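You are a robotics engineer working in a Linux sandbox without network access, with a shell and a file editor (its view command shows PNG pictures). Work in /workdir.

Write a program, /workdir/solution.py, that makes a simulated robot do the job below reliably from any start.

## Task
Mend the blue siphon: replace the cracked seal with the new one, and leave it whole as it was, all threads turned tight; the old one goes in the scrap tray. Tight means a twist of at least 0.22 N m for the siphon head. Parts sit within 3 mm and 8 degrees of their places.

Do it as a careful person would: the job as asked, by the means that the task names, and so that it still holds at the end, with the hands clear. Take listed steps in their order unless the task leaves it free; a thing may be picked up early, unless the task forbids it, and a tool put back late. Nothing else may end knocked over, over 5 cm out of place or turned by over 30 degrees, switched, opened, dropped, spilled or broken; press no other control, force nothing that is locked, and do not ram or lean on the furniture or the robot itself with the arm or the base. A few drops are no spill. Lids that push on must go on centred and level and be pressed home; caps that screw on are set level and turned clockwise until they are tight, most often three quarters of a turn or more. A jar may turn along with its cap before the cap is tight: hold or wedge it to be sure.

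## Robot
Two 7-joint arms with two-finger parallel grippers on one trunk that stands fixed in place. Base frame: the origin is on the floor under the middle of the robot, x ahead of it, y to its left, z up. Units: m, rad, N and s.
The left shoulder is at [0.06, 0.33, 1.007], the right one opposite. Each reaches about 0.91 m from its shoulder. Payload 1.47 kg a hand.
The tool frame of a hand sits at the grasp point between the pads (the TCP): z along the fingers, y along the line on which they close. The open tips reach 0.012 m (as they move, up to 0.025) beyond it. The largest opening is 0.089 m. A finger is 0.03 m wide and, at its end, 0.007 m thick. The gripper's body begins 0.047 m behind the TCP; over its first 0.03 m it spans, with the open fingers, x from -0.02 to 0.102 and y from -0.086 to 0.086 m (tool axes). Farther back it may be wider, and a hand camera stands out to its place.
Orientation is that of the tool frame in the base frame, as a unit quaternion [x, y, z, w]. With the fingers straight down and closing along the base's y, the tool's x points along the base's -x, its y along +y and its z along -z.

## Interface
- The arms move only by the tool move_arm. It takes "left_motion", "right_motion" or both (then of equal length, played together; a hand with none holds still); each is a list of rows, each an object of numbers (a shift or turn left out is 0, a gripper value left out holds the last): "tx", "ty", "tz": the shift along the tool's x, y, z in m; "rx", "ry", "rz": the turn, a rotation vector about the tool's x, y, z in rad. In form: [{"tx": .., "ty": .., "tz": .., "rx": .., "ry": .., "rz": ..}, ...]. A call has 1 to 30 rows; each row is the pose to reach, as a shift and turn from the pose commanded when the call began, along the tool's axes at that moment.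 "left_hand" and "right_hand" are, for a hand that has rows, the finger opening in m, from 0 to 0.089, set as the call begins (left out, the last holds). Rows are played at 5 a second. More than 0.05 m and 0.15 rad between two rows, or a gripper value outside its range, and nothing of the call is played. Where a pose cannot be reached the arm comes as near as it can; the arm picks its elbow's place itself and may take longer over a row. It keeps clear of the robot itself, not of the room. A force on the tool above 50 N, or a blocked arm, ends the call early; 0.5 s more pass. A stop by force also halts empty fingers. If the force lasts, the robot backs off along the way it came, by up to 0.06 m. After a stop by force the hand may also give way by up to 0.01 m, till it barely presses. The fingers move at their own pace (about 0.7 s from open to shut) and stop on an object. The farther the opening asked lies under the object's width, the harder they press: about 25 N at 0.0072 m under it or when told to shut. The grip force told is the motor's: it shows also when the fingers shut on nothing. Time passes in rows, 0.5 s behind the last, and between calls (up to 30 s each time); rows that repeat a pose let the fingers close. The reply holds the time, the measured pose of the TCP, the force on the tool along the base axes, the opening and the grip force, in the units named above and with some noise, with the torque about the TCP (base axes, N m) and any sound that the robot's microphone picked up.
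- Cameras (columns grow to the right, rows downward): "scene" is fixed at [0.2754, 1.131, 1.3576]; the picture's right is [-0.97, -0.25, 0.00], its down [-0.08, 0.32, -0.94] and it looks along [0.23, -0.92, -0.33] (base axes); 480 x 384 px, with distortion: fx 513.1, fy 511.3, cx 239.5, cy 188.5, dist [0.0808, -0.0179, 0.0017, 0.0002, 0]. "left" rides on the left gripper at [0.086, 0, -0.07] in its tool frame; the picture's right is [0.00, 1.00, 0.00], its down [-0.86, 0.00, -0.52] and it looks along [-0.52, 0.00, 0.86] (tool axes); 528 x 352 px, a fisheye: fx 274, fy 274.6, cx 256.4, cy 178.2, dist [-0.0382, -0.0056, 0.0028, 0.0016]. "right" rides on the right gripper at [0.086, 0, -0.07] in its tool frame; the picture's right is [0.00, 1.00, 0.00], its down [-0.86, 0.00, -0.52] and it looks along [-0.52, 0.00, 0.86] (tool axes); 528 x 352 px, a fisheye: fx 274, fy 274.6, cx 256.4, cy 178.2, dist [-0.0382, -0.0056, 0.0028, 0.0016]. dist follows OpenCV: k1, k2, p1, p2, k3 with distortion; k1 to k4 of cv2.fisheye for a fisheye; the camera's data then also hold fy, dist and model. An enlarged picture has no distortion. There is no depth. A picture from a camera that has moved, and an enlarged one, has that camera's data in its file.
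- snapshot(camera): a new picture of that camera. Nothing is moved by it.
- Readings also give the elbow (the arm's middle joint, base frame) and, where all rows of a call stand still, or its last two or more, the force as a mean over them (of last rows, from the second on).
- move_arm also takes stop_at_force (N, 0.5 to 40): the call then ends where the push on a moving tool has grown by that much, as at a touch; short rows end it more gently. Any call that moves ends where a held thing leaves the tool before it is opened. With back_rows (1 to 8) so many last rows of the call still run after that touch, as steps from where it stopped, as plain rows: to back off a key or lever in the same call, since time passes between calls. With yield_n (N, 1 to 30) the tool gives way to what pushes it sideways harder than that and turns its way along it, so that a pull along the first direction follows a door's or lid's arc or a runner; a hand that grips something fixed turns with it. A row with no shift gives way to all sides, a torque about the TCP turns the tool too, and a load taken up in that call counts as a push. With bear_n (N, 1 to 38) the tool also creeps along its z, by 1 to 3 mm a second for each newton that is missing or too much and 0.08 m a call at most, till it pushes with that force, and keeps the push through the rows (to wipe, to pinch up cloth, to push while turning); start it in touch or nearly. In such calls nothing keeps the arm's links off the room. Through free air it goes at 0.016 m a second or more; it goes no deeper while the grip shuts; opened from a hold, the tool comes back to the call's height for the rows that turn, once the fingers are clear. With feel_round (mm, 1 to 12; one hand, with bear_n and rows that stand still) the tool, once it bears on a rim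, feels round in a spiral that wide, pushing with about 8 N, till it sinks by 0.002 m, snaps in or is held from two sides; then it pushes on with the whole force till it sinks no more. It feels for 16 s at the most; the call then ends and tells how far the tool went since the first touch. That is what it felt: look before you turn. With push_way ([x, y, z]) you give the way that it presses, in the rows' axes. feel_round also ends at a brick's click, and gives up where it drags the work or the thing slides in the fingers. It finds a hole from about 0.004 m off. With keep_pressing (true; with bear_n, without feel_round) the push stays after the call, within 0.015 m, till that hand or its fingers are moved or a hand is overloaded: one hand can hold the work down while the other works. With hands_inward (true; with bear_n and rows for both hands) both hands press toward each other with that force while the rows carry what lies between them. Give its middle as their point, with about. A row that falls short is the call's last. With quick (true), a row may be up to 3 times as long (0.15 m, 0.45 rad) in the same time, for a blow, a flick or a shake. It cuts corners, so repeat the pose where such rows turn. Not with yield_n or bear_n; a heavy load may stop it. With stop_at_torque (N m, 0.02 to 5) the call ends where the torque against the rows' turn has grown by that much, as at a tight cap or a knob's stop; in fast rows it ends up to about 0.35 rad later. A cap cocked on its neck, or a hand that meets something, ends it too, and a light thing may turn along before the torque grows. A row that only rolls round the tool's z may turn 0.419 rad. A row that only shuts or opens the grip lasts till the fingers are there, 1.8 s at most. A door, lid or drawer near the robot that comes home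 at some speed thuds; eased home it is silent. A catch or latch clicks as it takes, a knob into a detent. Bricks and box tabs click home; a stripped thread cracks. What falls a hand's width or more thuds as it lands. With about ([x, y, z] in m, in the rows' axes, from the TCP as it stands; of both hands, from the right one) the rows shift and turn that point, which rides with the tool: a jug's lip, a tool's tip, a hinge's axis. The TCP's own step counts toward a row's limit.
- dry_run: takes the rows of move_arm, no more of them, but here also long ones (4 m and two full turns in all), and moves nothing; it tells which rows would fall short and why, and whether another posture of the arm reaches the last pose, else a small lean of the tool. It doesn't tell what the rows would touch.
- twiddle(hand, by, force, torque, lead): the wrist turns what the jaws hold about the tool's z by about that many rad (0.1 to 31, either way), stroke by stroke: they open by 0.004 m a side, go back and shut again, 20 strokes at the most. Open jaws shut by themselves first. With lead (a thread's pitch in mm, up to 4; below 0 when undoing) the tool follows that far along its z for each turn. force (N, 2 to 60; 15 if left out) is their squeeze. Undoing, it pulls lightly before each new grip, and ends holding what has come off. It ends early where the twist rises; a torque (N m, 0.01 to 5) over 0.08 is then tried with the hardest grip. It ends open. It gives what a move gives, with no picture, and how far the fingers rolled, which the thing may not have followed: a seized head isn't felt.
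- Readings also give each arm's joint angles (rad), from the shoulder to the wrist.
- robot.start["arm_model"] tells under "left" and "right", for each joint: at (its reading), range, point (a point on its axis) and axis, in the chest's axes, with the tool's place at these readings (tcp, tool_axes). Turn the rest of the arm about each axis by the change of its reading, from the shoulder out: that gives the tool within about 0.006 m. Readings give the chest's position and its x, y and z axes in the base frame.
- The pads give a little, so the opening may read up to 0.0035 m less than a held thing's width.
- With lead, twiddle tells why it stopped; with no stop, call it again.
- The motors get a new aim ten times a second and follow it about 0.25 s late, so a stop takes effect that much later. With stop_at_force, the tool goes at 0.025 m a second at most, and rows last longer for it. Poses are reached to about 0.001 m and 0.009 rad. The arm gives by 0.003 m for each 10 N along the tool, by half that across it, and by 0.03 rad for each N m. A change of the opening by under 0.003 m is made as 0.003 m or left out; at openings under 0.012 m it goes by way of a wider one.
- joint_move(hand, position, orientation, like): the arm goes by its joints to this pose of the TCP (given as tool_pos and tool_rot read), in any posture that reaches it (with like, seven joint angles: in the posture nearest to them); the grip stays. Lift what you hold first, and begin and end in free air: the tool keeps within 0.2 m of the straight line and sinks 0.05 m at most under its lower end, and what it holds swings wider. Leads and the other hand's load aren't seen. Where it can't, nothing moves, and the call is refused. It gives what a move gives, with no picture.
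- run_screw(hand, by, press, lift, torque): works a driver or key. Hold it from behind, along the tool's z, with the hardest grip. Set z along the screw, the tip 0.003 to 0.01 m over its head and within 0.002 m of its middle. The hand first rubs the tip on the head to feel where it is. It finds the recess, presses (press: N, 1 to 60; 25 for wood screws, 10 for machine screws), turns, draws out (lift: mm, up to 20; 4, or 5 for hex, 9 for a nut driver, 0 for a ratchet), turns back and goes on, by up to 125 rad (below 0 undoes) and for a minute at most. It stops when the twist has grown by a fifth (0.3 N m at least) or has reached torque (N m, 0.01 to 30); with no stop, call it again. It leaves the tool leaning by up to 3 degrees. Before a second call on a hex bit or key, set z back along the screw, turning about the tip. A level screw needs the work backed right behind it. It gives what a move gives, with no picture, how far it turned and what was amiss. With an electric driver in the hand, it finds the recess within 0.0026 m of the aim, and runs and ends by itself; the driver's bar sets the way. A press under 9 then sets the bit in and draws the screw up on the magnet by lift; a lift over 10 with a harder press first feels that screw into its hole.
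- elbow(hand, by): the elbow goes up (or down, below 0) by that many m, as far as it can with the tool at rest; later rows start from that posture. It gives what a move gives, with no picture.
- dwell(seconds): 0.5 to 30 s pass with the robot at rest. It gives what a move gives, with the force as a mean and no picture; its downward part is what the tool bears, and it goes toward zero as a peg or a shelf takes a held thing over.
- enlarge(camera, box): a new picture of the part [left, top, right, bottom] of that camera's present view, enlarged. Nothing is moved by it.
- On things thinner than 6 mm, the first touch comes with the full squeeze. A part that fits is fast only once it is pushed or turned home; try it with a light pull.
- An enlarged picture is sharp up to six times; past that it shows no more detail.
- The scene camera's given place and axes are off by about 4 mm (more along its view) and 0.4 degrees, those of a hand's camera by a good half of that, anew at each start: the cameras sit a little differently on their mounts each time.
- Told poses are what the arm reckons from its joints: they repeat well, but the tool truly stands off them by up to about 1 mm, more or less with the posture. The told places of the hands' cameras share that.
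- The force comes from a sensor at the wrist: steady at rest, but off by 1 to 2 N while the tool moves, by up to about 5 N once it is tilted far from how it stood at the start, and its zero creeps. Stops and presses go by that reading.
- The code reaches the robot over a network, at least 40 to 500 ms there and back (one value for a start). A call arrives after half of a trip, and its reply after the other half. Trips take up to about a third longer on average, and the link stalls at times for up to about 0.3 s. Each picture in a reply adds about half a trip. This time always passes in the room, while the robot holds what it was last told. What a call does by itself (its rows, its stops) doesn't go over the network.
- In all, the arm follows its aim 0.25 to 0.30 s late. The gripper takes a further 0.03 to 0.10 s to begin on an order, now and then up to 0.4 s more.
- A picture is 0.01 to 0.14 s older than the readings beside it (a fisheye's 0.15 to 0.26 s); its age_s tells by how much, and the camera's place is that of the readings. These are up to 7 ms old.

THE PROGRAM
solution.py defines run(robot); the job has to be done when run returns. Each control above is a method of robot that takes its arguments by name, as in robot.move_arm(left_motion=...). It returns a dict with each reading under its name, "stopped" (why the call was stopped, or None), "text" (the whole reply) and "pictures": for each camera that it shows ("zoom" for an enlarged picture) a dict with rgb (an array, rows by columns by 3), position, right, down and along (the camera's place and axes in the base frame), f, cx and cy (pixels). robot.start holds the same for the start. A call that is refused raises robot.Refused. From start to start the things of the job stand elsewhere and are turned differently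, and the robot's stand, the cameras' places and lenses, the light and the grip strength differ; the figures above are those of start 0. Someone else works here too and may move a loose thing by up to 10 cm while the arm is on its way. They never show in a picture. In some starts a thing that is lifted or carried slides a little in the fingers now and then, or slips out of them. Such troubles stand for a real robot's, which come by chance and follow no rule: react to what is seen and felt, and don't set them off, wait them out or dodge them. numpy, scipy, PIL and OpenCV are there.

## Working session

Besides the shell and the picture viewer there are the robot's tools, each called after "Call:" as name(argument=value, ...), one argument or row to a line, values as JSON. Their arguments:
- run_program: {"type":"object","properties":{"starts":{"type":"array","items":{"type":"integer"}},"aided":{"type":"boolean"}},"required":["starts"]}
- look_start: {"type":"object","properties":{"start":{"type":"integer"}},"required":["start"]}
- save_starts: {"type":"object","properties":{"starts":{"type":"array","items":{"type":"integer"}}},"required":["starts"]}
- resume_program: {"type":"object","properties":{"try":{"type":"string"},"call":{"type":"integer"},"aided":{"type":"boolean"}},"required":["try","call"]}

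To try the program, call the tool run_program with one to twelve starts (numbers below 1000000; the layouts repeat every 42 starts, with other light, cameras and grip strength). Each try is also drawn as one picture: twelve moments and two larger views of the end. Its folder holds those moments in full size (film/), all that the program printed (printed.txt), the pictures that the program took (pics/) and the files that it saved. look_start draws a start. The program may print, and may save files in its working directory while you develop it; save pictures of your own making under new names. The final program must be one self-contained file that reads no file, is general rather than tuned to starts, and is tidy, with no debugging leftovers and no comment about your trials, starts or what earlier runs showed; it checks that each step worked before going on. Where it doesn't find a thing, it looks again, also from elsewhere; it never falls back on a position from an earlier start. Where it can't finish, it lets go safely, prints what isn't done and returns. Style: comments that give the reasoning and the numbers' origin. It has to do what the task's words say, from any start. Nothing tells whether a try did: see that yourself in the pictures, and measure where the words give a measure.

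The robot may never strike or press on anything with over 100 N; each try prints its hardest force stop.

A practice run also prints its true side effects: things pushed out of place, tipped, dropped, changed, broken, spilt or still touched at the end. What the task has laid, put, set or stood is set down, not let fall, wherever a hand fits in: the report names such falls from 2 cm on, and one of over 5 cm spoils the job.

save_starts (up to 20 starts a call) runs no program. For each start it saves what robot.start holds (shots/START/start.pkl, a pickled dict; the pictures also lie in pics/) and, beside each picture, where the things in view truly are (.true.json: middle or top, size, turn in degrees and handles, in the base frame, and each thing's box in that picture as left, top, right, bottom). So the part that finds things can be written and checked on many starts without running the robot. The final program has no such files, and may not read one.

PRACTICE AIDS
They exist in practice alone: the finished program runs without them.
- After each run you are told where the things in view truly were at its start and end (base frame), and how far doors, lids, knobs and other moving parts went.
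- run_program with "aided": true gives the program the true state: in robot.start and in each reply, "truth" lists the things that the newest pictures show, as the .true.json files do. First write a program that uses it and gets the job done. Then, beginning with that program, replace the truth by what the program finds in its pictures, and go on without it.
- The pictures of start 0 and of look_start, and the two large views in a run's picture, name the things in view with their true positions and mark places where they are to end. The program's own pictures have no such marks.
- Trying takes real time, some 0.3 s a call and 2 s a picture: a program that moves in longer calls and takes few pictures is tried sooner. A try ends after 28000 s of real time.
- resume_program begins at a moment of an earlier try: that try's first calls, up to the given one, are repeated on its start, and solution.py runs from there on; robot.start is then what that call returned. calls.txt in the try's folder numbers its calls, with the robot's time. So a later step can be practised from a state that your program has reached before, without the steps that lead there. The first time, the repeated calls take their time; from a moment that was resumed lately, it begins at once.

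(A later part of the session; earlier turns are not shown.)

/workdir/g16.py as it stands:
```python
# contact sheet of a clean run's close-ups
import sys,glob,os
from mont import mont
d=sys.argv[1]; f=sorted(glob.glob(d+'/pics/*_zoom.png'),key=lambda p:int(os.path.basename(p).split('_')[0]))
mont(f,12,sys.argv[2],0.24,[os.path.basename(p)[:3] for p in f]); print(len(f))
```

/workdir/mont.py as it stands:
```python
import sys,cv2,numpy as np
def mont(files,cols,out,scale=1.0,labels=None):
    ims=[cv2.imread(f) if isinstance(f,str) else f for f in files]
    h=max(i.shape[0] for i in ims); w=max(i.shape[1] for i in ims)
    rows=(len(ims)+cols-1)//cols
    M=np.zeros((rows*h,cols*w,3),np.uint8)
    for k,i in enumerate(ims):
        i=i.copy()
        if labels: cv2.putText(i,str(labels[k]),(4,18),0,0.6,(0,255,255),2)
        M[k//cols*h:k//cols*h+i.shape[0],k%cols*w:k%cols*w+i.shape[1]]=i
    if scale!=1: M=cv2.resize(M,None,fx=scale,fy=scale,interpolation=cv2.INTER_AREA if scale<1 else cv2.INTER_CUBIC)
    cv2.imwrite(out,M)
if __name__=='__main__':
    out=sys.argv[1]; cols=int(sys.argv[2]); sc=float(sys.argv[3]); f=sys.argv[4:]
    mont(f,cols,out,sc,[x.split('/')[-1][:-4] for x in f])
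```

```bash
cd /workdir; python3 g16.py runs/080_start222 m1.png; python3 g16.py runs/080_start223 m2.png; python3 g16.py runs/080_start214 m3.png; wc -l src/*.py
```

```text
116
53
62
   115 src/hooks.py
    68 src/hooks_v1.py
   190 src/p1_base.py
   168 src/p2_view.py
   251 src/p3_fine.py
   265 src/p4_arm.py
   967 src/p5_job.py
    16 src/x.py
    65 src/x_b.py
    46 src/x_c.py
    33 src/x_drop.py
    41 src/x_drop2.py
    56 src/x_drop3.py
    78 src/x_eng.py
    13 src/x_feel.py
     9 src/x_hand.py
    20 src/x_tol.py
    54 src/x_top.py
  2455 total
```

View /workdir/m1.png

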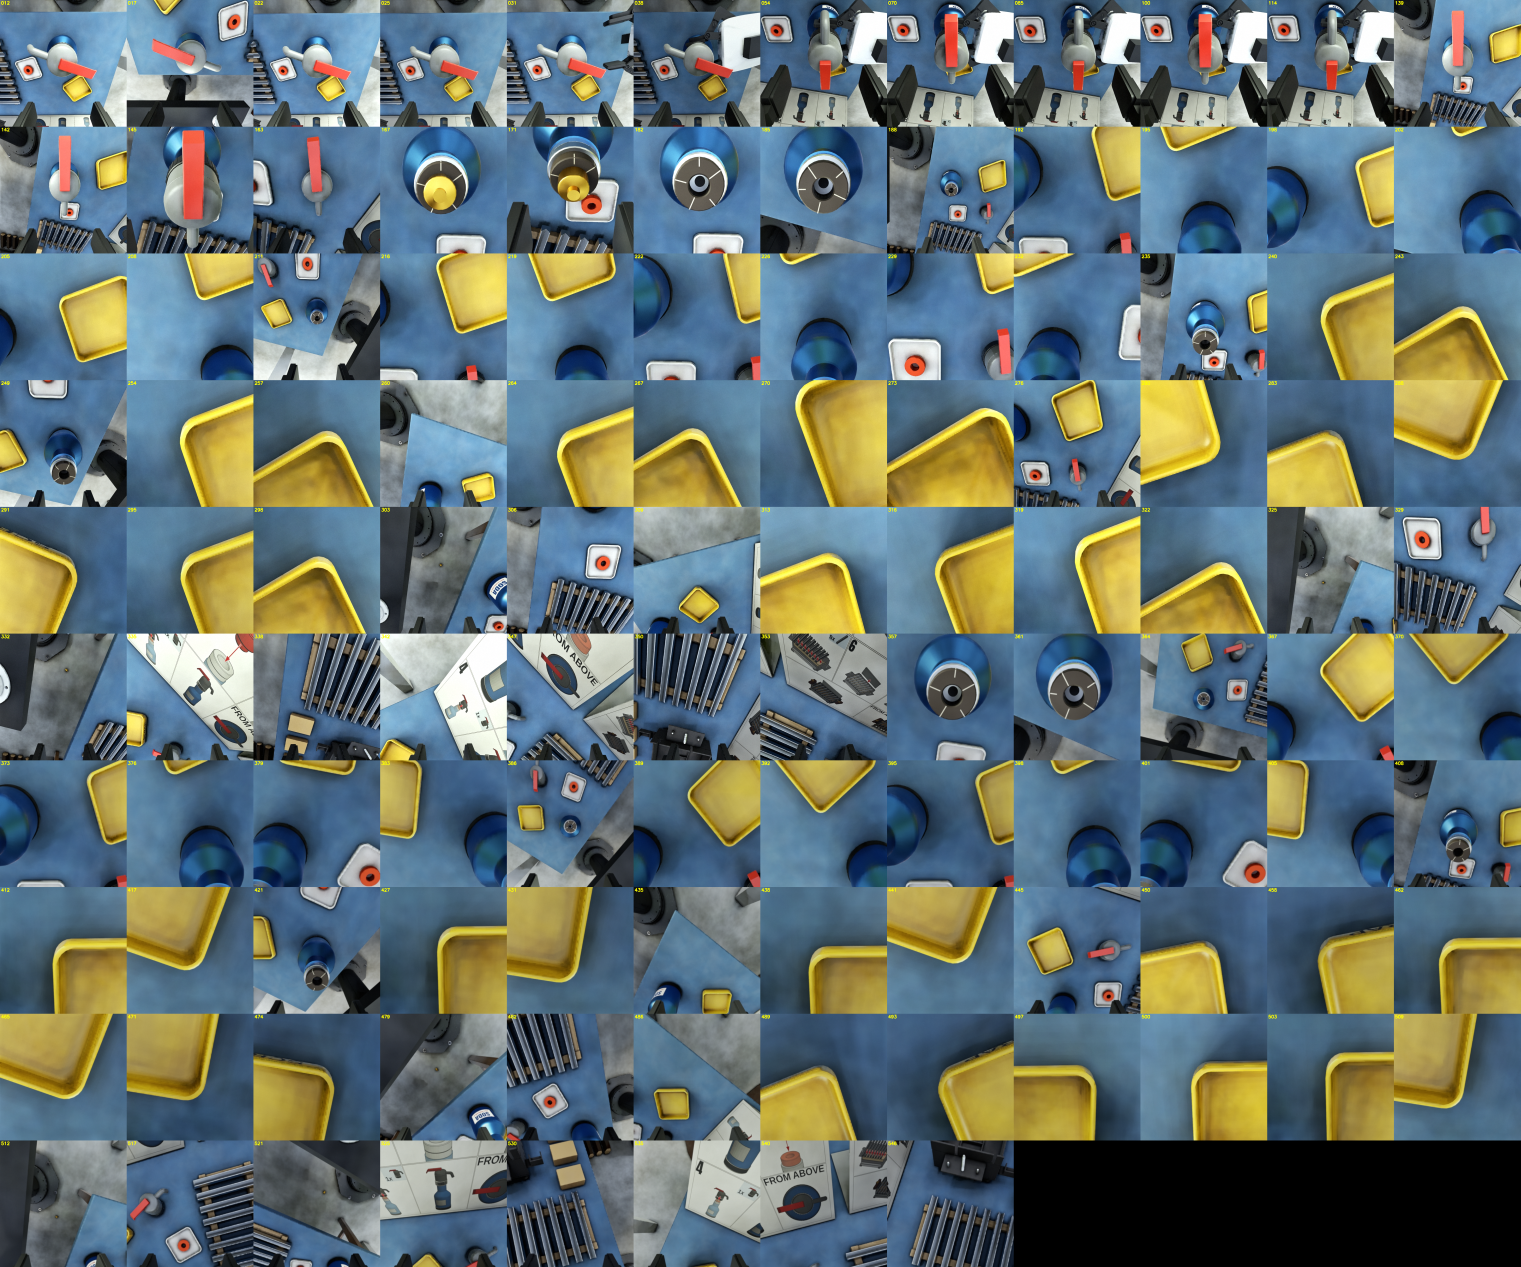

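View /workdir/m2.png

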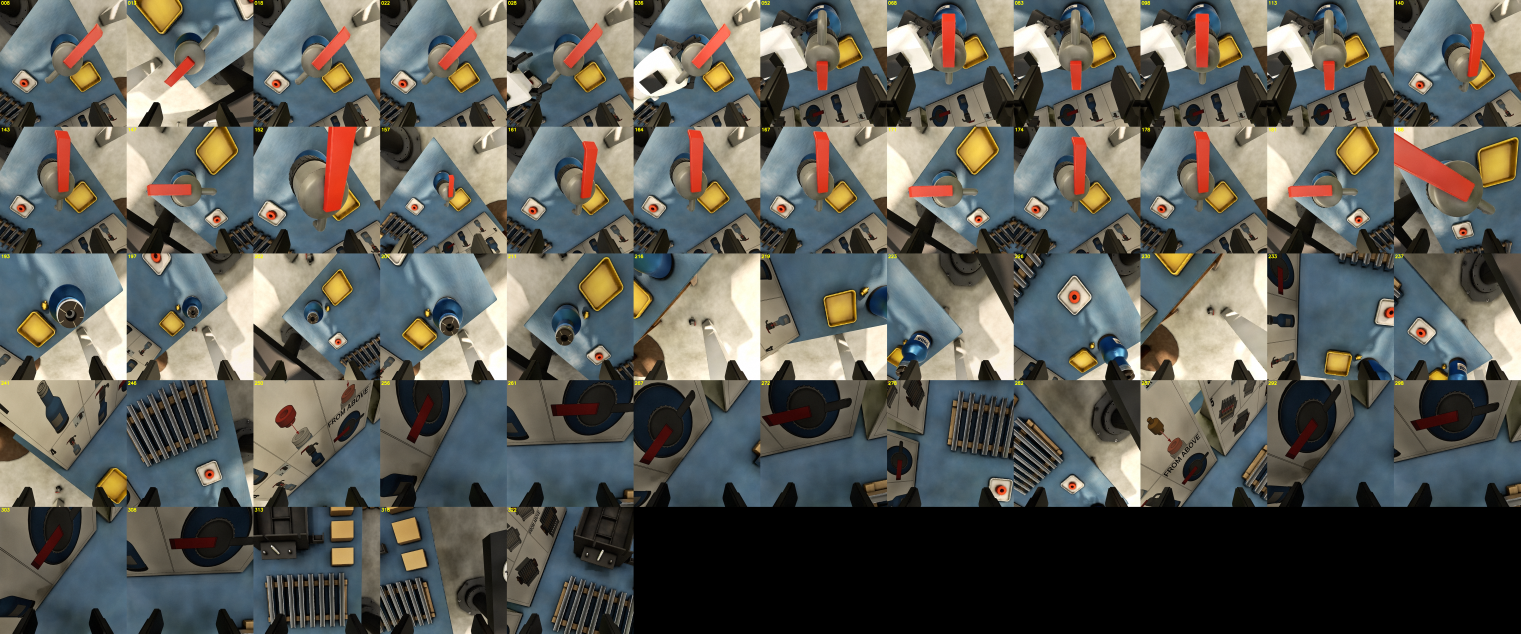

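```bash
cd /workdir; cat src/p1_base.py src/p4_arm.py
```

```text
"""Mend the blue siphon: swap its cracked seal for the new one.

The head is unscrewed and set aside, the brass valve that stands in the seal is set aside, the cracked seal
goes into the scrap tray, and the siphon is put together again as its instruction board shows: seal (stem
down), valve, head. One hand holds the flask's neck while the other turns the head.

Lengths are in m, angles in rad, places in the base frame unless a comment says otherwise.
"""
from collections import namedtuple
from contextlib import suppress
from dataclasses import dataclass, replace
from itertools import product

import cv2
import numpy as np
from scipy.spatial.transform import Rotation

DEG = np.pi / 180
UP = np.array([0.0, 0.0, 1.0])


class Unfinished(Exception):
    """The job can't be taken any further; the message says why."""


class Dropped(Exception):
    """A part has slipped out of the fingers."""


def wrap(angle):
    return (angle + np.pi) % (2 * np.pi) - np.pi


def heading(angle):
    return np.array([np.cos(angle), np.sin(angle)])


def bearing(vector):
    return np.arctan2(vector[1], vector[0])


def yaw_of(axes):
    """The turn about the vertical of a frame whose y axis is about level."""
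    return np.arctan2(-axes[0, 1], axes[1, 1])


def at(xy, z):
    """Points with these ground coordinates at height z."""
    xy = np.asarray(xy, float)[..., :2]
    xy, z = np.broadcast_arrays(xy, np.asarray(z, float)[..., None])
    return np.concatenate([xy, z[..., :1]], axis=-1)


def apart(a, b):
    return float(np.hypot(a[0] - b[0], a[1] - b[1]))


# ---------------------------------------------------------------------------------------------------------
# The things. Their sizes are measured on enlarged pictures of them; their places are always looked up.
# ---------------------------------------------------------------------------------------------------------
TABLE = 0.74                      # height of the table top
LINER = TABLE + 0.004             # and of the floors of the dish and the tray
FLASK_RADIUS = 0.042
NECK_GRIP = TABLE + 0.145         # the neck is bare from 0.126 to 0.163 up, and a finger is 0.03 wide
NECK_WIDTH = 0.042
PITCH = 0.003                     # of the head's thread
THREAD = 1075 * DEG               # from where the thread starts to where the head is tight
STIFFNESS = 0.0135 / DEG          # N m: how the twist rises as the head comes to bear on the seal
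TIGHT = 0.31                      # N m: the 0.22 asked, the thread's own drag of 0.04, and 0.05 for the sensor
LOOSE = PITCH * THREAD / (2 * np.pi)        # so it stands this much higher on the thread's start
# Twelve times in a turn, the seal snags in the neck: there a jog can make it spring up and throw the valve
# off. One such turn is where it lies square to the flask, so it is set in midway between two of them.
SNAG = 30 * DEG


def turned(*profile):
    """The corners of a round piece, from pairs of radius and height in mm."""
    circle = heading(np.arange(0, 360, 7.5) * DEG).T
    return np.concatenate([at(radius * circle, height) for radius, height in profile]) / 1000


def bar(width, *profile):
    """The corners of a flat piece, from its side view in mm."""
    return np.array([(x, side * width / 2, z) for x, z in profile for side in (-1, 1)]) / 1000


def pipe(radius, *ends):
    """The corners of a straight pipe with round ends, from the side view of its middle line in mm."""
    ball = turned(*(radius * heading(np.arange(-60, 61, 30) * DEG).T))[::3]
    return np.concatenate([ball + np.array([x, 0, z]) / 1000 for x, z in ends])


@dataclass(eq=False)
class Thing:
    """Heights count from the thing's foot, except seat. The head's x axis points along its spout."""
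    name: str
    shape: dict             # convex pieces, listed under the tone that sets them off from their surroundings
    radius: float
    top: float              # height of the edge by which it is located
    face: dict = None       # what shows clearly of it from above, where that isn't its whole shape
    yaws: tuple = (0,)      # the turns (degrees) at which it looks different
    rests: tuple = ()       # how it can rest besides upright: a lean, and a roll about its own axis (degrees)
    seat: float = 0.0       # height of its foot when it is home in the flask
    catch: float = 0.0      # it stops more than this short of its seat when it lands on the edge there
    band: float = 0.0       # the height at which it is gripped
    width: float = 0.0      # what the opening reads on it, lightly gripped
    gape: float = 0.0       # the opening on the way down

    def corners(self):
        return np.concatenate([piece for pieces in self.shape.values() for piece in pieces] + [np.zeros((1, 3))])

    # What it means when the thing stops so far short of its seat. It may have slid down in the fingers by 0.005.
    def is_home(self, short):
        return -0.005 < short <= self.catch

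    def is_on_edge(self, short):
        return self.catch < short < self.catch + 0.007


LEVER = [bar(13.6, (1.7, 70.4), (-51.3, 63.9), (-51, 59.5), (3.5, 65.3)),
         bar(13.6, (-51.3, 63.9), (-56.8, 53.9), (-55.5, 51.6), (-51, 59.5))]
DOME = turned((24.3, 20), (24.3, 49), (23.4, 54), (22.3, 58), (19.5, 61), (10, 65))
COLLAR = turned((23.5, 1.2), (25.8, 3.5), (25.8, 20.5))
SPOUT = [pipe(5.2, (20, 52.2), (44.3, 52.2)), pipe(5.2, (46, 51.2), (53, 36.4))]
# The rests with leans up to 30 degrees are askew on the flask; the others are the flat sides of a part's hull.
HEAD = Thing("head", {"red": LEVER, "grey": [DOME, COLLAR, *SPOUT]}, face={"red": LEVER, "grey": [DOME]},
             radius=0.026, top=0.052, yaws=range(0, 360, 10),
             rests=(*product((15, 30), (0, 180)), (60, 180), *product((93, 118, 142), (-105, -65, 65, 105)),
                    (162, 0), (173, 180)),
             seat=TABLE + 0.163, catch=0.005, band=0.0235, width=0.0488, gape=0.076)
# A fallen head may lie on something grey. Then only its lever and its black collar are sure to show.
FALLEN_HEAD = {"red": LEVER, "dark": [COLLAR]}
VALVE = Thing("valve", {"yellow": [turned((5.2, 0), (5.9, 2), (5.9, 6)), turned((10.2, 6), (10.2, 17.9), (4, 19.6)),
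                                   turned((4, 19), (4, 25))]}, face={"yellow": [turned((10.35, 17), (10.35, 17.8))]},
              radius=0.0105, top=0.018, rests=((20, 0), (53, 0), (90, 0), (133, 0)),
              seat=TABLE + 0.183, catch=0.0035, band=0.012, width=0.0208, gape=0.044)
NEW_SEAL = Thing("new seal", {"red": [turned((10.5, 0), (10.5, 7)), turned((16.8, 7), (16.8, 17.5))]},
                 radius=0.017, top=0.018, rests=((20, 0), (47, 0), (90, 0), (160, 0)),
                 seat=TABLE + 0.171, catch=0.005, band=0.012, width=0.0315, gape=0.052)
OLD_SEAL = replace(NEW_SEAL, name="cracked seal", shape={"dark": NEW_SEAL.shape["red"]})
# The neck is located by the black hole in the floor of its bore, which is sharper than its chamfered rim.
NECK = Thing("flask", {"bright": [turned((19.55, 14.5), (19.55, 15))]}, radius=0.02, top=0.0058,
             face={"dark": [turned((3.9, 5.7), (3.9, 5.8))]}, seat=HEAD.seat)
TRAY = Thing("scrap tray", {"yellow": [bar(100, (-50, 27), (-50, 28), (50, 28), (50, 27))]},
             radius=0.071, top=0.028, yaws=range(0, 90, 5))
MENDED = [NECK, NEW_SEAL, VALVE, HEAD]          # from the bottom up


class Lie(namedtuple("Lie", "foot axes")):
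    """How a thing lies: the place of its foot, and its axes."""

    def place(self, points):
        return self.foot + np.asarray(points) @ self.axes.T

    def shifted(self, by):
        return Lie(self.foot + by, self.axes)

    @property
    def upright(self):
        return self.axes[2, 2] > np.cos(8 * DEG)


def resting(thing, xy, floor, yaw=0.0, lean=0.0, roll=0.0):
    """The lie that leans toward yaw, with the gripped band over xy and the lowest corner on the floor."""
    axes = Rotation.from_euler("zyz", [roll, lean, yaw]).as_matrix()
    return Lie(at(xy[:2] - thing.band * axes[:2, 2], floor - (thing.corners() @ axes[2]).min()), axes)


def all_round(thing, xy, floor, lean, roll):
    """The lies in one of the thing's rests, in all directions."""
    return [resting(thing, xy, floor, yaw * DEG, lean * DEG, roll * DEG) for yaw in range(0, 360, 12)]


def fallen(thing, lie):
    """Whether this is the head, leaning by more than it can while it sits askew on the flask."""
    return thing is HEAD and lie.axes[2, 2] < np.cos(45 * DEG)


def shape_of(thing, lie):
    return FALLEN_HEAD if fallen(thing, lie) else thing.shape


def middle(thing, lie):
    return lie.place(thing.band * UP)


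def floor_of(thing, lie):
    return lie.place(thing.corners())[:, 2].min()


# ---------------------------------------------------------------------------------------------------------
# The arms
# ---------------------------------------------------------------------------------------------------------
# A pose of the TCP. At tilt 0 the fingers point down and the hand's camera looks along the bearing yaw;
# tilt leans the hand about the line on which the fingers close, so that a round part stays upright in them.
# At tilt -90 degrees the fingers are level and point along yaw, with the camera underneath.
# yaw is not wrapped, because the last joint has only one turn: it says which way round the wrist is wound.
Pose = namedtuple("Pose", "pos yaw tilt")

CAMERA = np.array([0.086, 0.0, -0.07])      # in the tool frame
ARM_SPAN = 0.648                            # shoulder to wrist at full stretch, by robot.start["arm_model"]
WRIST_BACK, WRIST_SIDE = 0.247, 0.076       # the wrist lies so far behind the TCP and beside the tool's axis
ROW_TURN = 0.14                             # the rows' limit is 0.15 rad
FELL_SHORT = "the arm fell short"


def tool_axes(yaw, tilt=0.0):
    c, s = np.cos(yaw), np.sin(yaw)
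    return np.array([[-c, -s, 0], [-s, c, 0], [0, 0, -1.0]]) @ Rotation.from_rotvec([0, tilt, 0]).as_matrix()


def raised(pose, by):
    return pose._replace(pos=pose.pos + by * UP)


def between(a, b, share):
    return Pose(*(x + (y - x) * share for x, y in zip(a, b)))


def tip_length(opening):
    """How far the finger tips reach beyond the TCP: they swing on links of 0.055, so 0.012 to 0.025."""
    return np.sqrt(0.055**2 - (opening / 2 - 0.009)**2) - 0.030


class Arm:
    """One arm, driven by poses in the base frame.

    Rows count from the pose last commanded, which no reply tells. So that pose is reckoned here (aim_pos,
    aim_axes), and drawn toward the measured one after each free move: the next move then makes up for
    what friction and rounding have left over.
    """

    def __init__(self, robot, side):
        self.robot, self.side = robot, side
        self.sign = 1 if side == "left" else -1
        self.shoulder = np.array([0.06, 0.33 * self.sign, 1.007])
        self.read(robot.start)
        self.aim_pos, self.aim_axes = self.pos, self.axes
        self.opening = self.width
        self.pose = Pose(self.pos, self.wound(self.pos, self.measured_yaw(0.0)), 0.0)
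        self.load = None            # the part in the fingers
        self.grip = None            # and how it lies in the tool frame
        self.camera_error = None    # tool frame; known once the camera has seen a thing from two sides

    def read(self, reply):
        self.pos = np.array(reply[self.side + "_tool_pos"], float)
        self.axes = Rotation.from_quat(reply[self.side + "_tool_rot"]).as_matrix()
        self.joints = np.array(reply[self.side + "_joint angles"], float)
        self.twist = reply[self.side + "_ft_torque"][2]               # against a clockwise turn
        self.width = reply[self.side + "_grip_width"]
        self.gripping = reply[self.side + "_gripper_force"] > 2       # empty fingers read under 0.5 N

    def measured_yaw(self, near):
        return near + wrap(yaw_of(self.axes) - near)

    def hold(self, part, lie):
        """Note a part as gripped. The pads have drawn it to the middle between them."""
        grip = Lie(self.axes.T @ (lie.foot - self.pos), self.axes.T @ lie.axes)
        self.load, self.grip = part, grip.shifted([0, -middle(part, grip)[1], 0])

    def carried(self):
        return Lie(self.pos + self.axes @ self.grip.foot, self.axes @ self.grip.axes)

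    def skew(self, tilt=0.0):
        """By how much the hand's yaw exceeds its load's, at this tilt."""
        return -yaw_of(tool_axes(0.0, tilt) @ self.grip.axes)

    def balls(self):
        """Balls that cover the hand and its load."""
        return np.vstack([hand_balls(self.opening)] + ([part_balls(self.load, self.grip)] if self.load else []))

    # What the arm can do ---------------------------------------------------------------------------------

    def yaw_range(self, pos, margin=20 * DEG):
        """The last joint stops where the camera comes round between the hand and the shoulder."""
        middle = bearing(pos - self.shoulder) + self.sign * np.pi
        return middle - np.pi + margin, middle + np.pi - margin

    def wound(self, pos, yaw):
        """The same yaw, as the wrist has to be wound for it."""
        middle = np.mean(self.yaw_range(pos))
        return middle + wrap(yaw - middle)

    def yaws_like(self, pos, yaw, step, margin=20 * DEG):
        """The yaws within that range that differ from this one by whole steps."""
        low, high = self.yaw_range(pos, margin)
        return np.arange(low + (yaw - low) % step, high, step)

    def slack(self, pose):
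        """How much farther the arm could stretch."""
        along = tool_axes(pose.yaw, pose.tilt)[:, 2]
        way = pose.pos - WRIST_BACK * along - self.shoulder
        lengthwise = way @ along
        return ARM_SPAN - np.hypot(lengthwise, np.linalg.norm(way - lengthwise * along) - WRIST_SIDE)

    def within_reach(self, pose):
        """The pose, drawn in toward the shoulder as far as the arm needs."""
        inward = at(heading(bearing(self.shoulder - pose.pos)), 0.0)
        for _ in range(3):
            pose = pose._replace(pos=pose.pos + inward * max(0.0, 0.006 - self.slack(pose)))
        return pose

    # Moving ----------------------------------------------------------------------------------------------

    def play(self, poses, opening=None, **options):
        """One call of move_arm through these poses. Returns why it stopped early, or None."""
        rows = [np.r_[self.aim_axes.T @ (pose.pos - self.aim_pos),
                      Rotation.from_matrix(self.aim_axes.T @ tool_axes(pose.yaw, pose.tilt)).as_rotvec()]
                for pose in poses]
        options[self.side + "_motion"] = [dict(zip(("tx", "ty", "tz", "rx", "ry", "rz"), map(float, row)))
                                          for row in rows]
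        if opening is not None:
            options[self.side + "_hand"] = self.opening = float(opening)
        reply = self.robot.move_arm(**options)
        self.read(reply)
        first, last = self.pose, poses[-1]
        stopped = reply["stopped"]
        if stopped or np.linalg.norm(self.pos - last.pos) > 0.008:
            yaw = self.measured_yaw((first.yaw + last.yaw) / 2)
            tilt = np.arctan2(self.axes[2, 0], -self.axes[2, 2])
            self.pose, self.aim_pos, self.aim_axes = Pose(self.pos, yaw, tilt), self.pos, self.axes
            stopped = stopped or FELL_SHORT
        else:
            self.pose, self.aim_pos, self.aim_axes = last, last.pos, tool_axes(last.yaw, last.tilt)
        if self.load and ("left the tool" in (stopped or "") or not self.gripping):
            raise Dropped(f"the {self.load.name} has slipped out of the fingers")
        return stopped

    def go(self, goal, step=0.035, free=True, opening=None, **options):
        """Go straight to a pose. free: nothing pushes on the tool, so its reading shows the aim's error."""
        start = self.pose
        turn = np.hypot(goal.yaw - start.yaw, goal.tilt - start.tilt)
        count = int(np.ceil(max(np.linalg.norm(goal.pos - start.pos) / step, turn / ROW_TURN, 1e-9)))
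        poses = [self.within_reach(between(start, goal, i / count)) for i in range(1, count)] + [goal]
        # 20 rows turn by less than half a turn, beyond which a rotation vector is ambiguous.
        size = int(np.ceil(count / np.ceil(count / (20 if turn > 2.8 else 30))))
        for first in range(0, count, size):
            stopped = self.play(poses[first:first + size], opening if first == 0 else None, **options)
            if stopped:
                return stopped
        if free:
            self.aim_pos = self.aim_pos + 0.6 * (self.pos - self.aim_pos)
            error = Rotation.from_matrix(self.axes @ self.aim_axes.T).as_rotvec()
            self.aim_axes = Rotation.from_rotvec(0.4 * error).as_matrix() @ self.aim_axes
        return None

    @property
    def twisted(self):
        """Joints 1 and 3 drift in opposite ways when the elbow passes over the shoulder. They end at 3.05,
        and in that posture reaching out by 0.15 m takes joint 1 another 0.7 rad on. The elbow is straight at
        0.47; beyond that, it soon meets its end as the hand comes in."""
        return abs(self.joints[0]) > 2.3 or abs(self.joints[2]) > 2.9 or self.joints[3] < 0.47

    def untwist(self):
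        """Swing into the plain posture, with shoulder, elbow and wrist in one upright plane. Needs free air."""
        pose = self.pose
        like = [-self.sign * bearing(pose.pos - self.shoulder), 0.4, 0.0, 1.6, 0.0, 1.3,
                self.sign * (pose.yaw - np.mean(self.yaw_range(pose.pos)))]
        turn = Rotation.from_matrix(tool_axes(pose.yaw, pose.tilt))
        self.read(self.robot.joint_move(hand=self.side, position=pose.pos.tolist(),
                                        orientation=turn.as_quat().tolist(), like=np.array(like).tolist()))
        self.aim_pos, self.aim_axes = self.pos, self.axes

    def fingers(self, opening):
        """Set the opening with the arm at rest; the fingers need up to 1.1 s, four rows and the pause after."""
        self.opening = float(opening)
        order = {self.side + "_motion": [dict(tx=0.0)] * 4, self.side + "_hand": self.opening}
        for _ in range(2):          # a jolt may stop the call, and the fingers with it
            reply = self.robot.move_arm(**order)
            self.read(reply)
            if not reply["stopped"]:
                break
            self.aim_pos, self.aim_axes = self.pos, self.axes

    def press(self, push, turn=0.0, **options):
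        """Bear down with this force, then turn under it. The tool stays wherever that leaves it."""
        shares = (0, 0, 0) + (0, 0, 1 / 3, 2 / 3, 1) * bool(turn)
        options[self.side + "_motion"] = [dict(rz=-turn * share) for share in shares]
        self.read(self.robot.move_arm(bear_n=push, **options))
        self.pose = self.pose._replace(pos=self.pos, yaw=self.measured_yaw(self.pose.yaw))
        self.aim_pos, self.aim_axes = self.pos, self.axes

    # Looking ---------------------------------------------------------------------------------------------

    def camera_shift(self):
        return np.zeros(3) if self.camera_error is None else self.axes @ self.camera_error

    def steady(self):
        """A picture is up to 0.26 s older than its readings, and the arm creeps on for about a second."""
        self.read(self.robot.dwell(seconds=0.8))

    def snapshot(self):
        self.steady()
        return View(self.robot.snapshot(camera=self.side)["pictures"][self.side], self.camera_shift())

    def close_up(self, point, radius):
        """An enlarged picture of a ball about this point."""
        lens = dict(self.robot.start["pictures"][self.side])
        # The camera looks 31 degrees inward from the fingers' direction.
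        mount = np.array([[0, -0.856, -0.517], [1, 0, 0], [0, -0.517, 0.856]])
        lens["position"] = self.pos + self.axes @ CAMERA
        lens["right"], lens["down"], lens["along"] = (self.axes @ mount).T
        view = View(lens)
        if not view.sees(point):
            return self.snapshot()
        half = max(lens["f"] * radius / np.linalg.norm(point - view.position), 40)
        size = np.array(view.rgb.shape[1::-1])
        box = np.r_[np.maximum(view.project(point) - half, 0), np.minimum(view.project(point) + half, size)]
        self.steady()
        reply = self.robot.enlarge(camera=self.side, box=[float(edge) for edge in box])
        return View(reply["pictures"]["zoom"], self.camera_shift())


# ---------------------------------------------------------------------------------------------------------
# Room for the hand
# ---------------------------------------------------------------------------------------------------------
Column = namedtuple("Column", "xy radius bottom top")

# Balls (x, y, z, radius in the tool frame) that cover the camera with its strut, the body and the wrist.
BODY_BALLS = [(*CAMERA, 0.026), (0.06, 0, -0.105, 0.02), (-0.045, 0, -0.13, 0.028), (0, 0, -0.2, 0.05),
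              (0, 0, -0.25, 0.05)] + [(0, y, z, 0.042) for y in (-0.018, 0.018) for z in (-0.1, -0.15)]


def hand_balls(opening, tips=True):
    """Balls that cover the hand; without tips, only what lies behind the fingers."""
    balls = BODY_BALLS + [(0, side * (opening / 2 + 0.022), -0.06, 0.022) for side in (-1, 1)]
    if tips:
        for side in (-1, 1):
            balls.append((0, side * (opening / 2 + 0.012), -0.015, 0.017))
            balls += [(x, side * (opening / 2 + 0.005), tip_length(opening) - 0.008, 0.008) for x in (-0.008, 0.008)]
    return np.array(balls, float)


def part_balls(part, lie):
    """Balls that cover a part. The head's lever and spout stand out by 0.06, on opposite sides."""
    balls = np.array([(0, 0, part.radius, part.radius)])
    if part is HEAD:
        balls = np.array([(0, 0, 0.026, 0.031), (0, 0, 0.045, 0.026)]
                         + [(x, 0, z, 0.018) for x in (-0.045, 0.045) for z in (0.037, 0.062)])
    return np.c_[lie.place(balls[:, :3]), balls[:, 3]]


def clearance(poses, balls, columns, board):
    """For each pose, the least gap between the balls and the columns or the instruction board."""
    centres = np.array([pose.pos + balls[:, :3] @ tool_axes(pose.yaw, pose.tilt).T for pose in poses])
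    # The board's foot runs across the table at x = board; it leans back by more than 25 degrees.
    gaps = (board - centres[..., 0]) * np.cos(25 * DEG) + (centres[..., 2] - TABLE) * np.sin(25 * DEG)
    for column in columns:
        beside = np.linalg.norm(centres[..., :2] - column.xy, axis=-1) - column.radius
        over = np.maximum(centres[..., 2] - column.top, column.bottom - centres[..., 2])
        outside = np.hypot(np.maximum(beside, 0), np.maximum(over, 0))
        gaps = np.minimum(gaps, outside + np.minimum(np.maximum(beside, over), 0))
    return (gaps - balls[:, 3]).min(axis=1)
```

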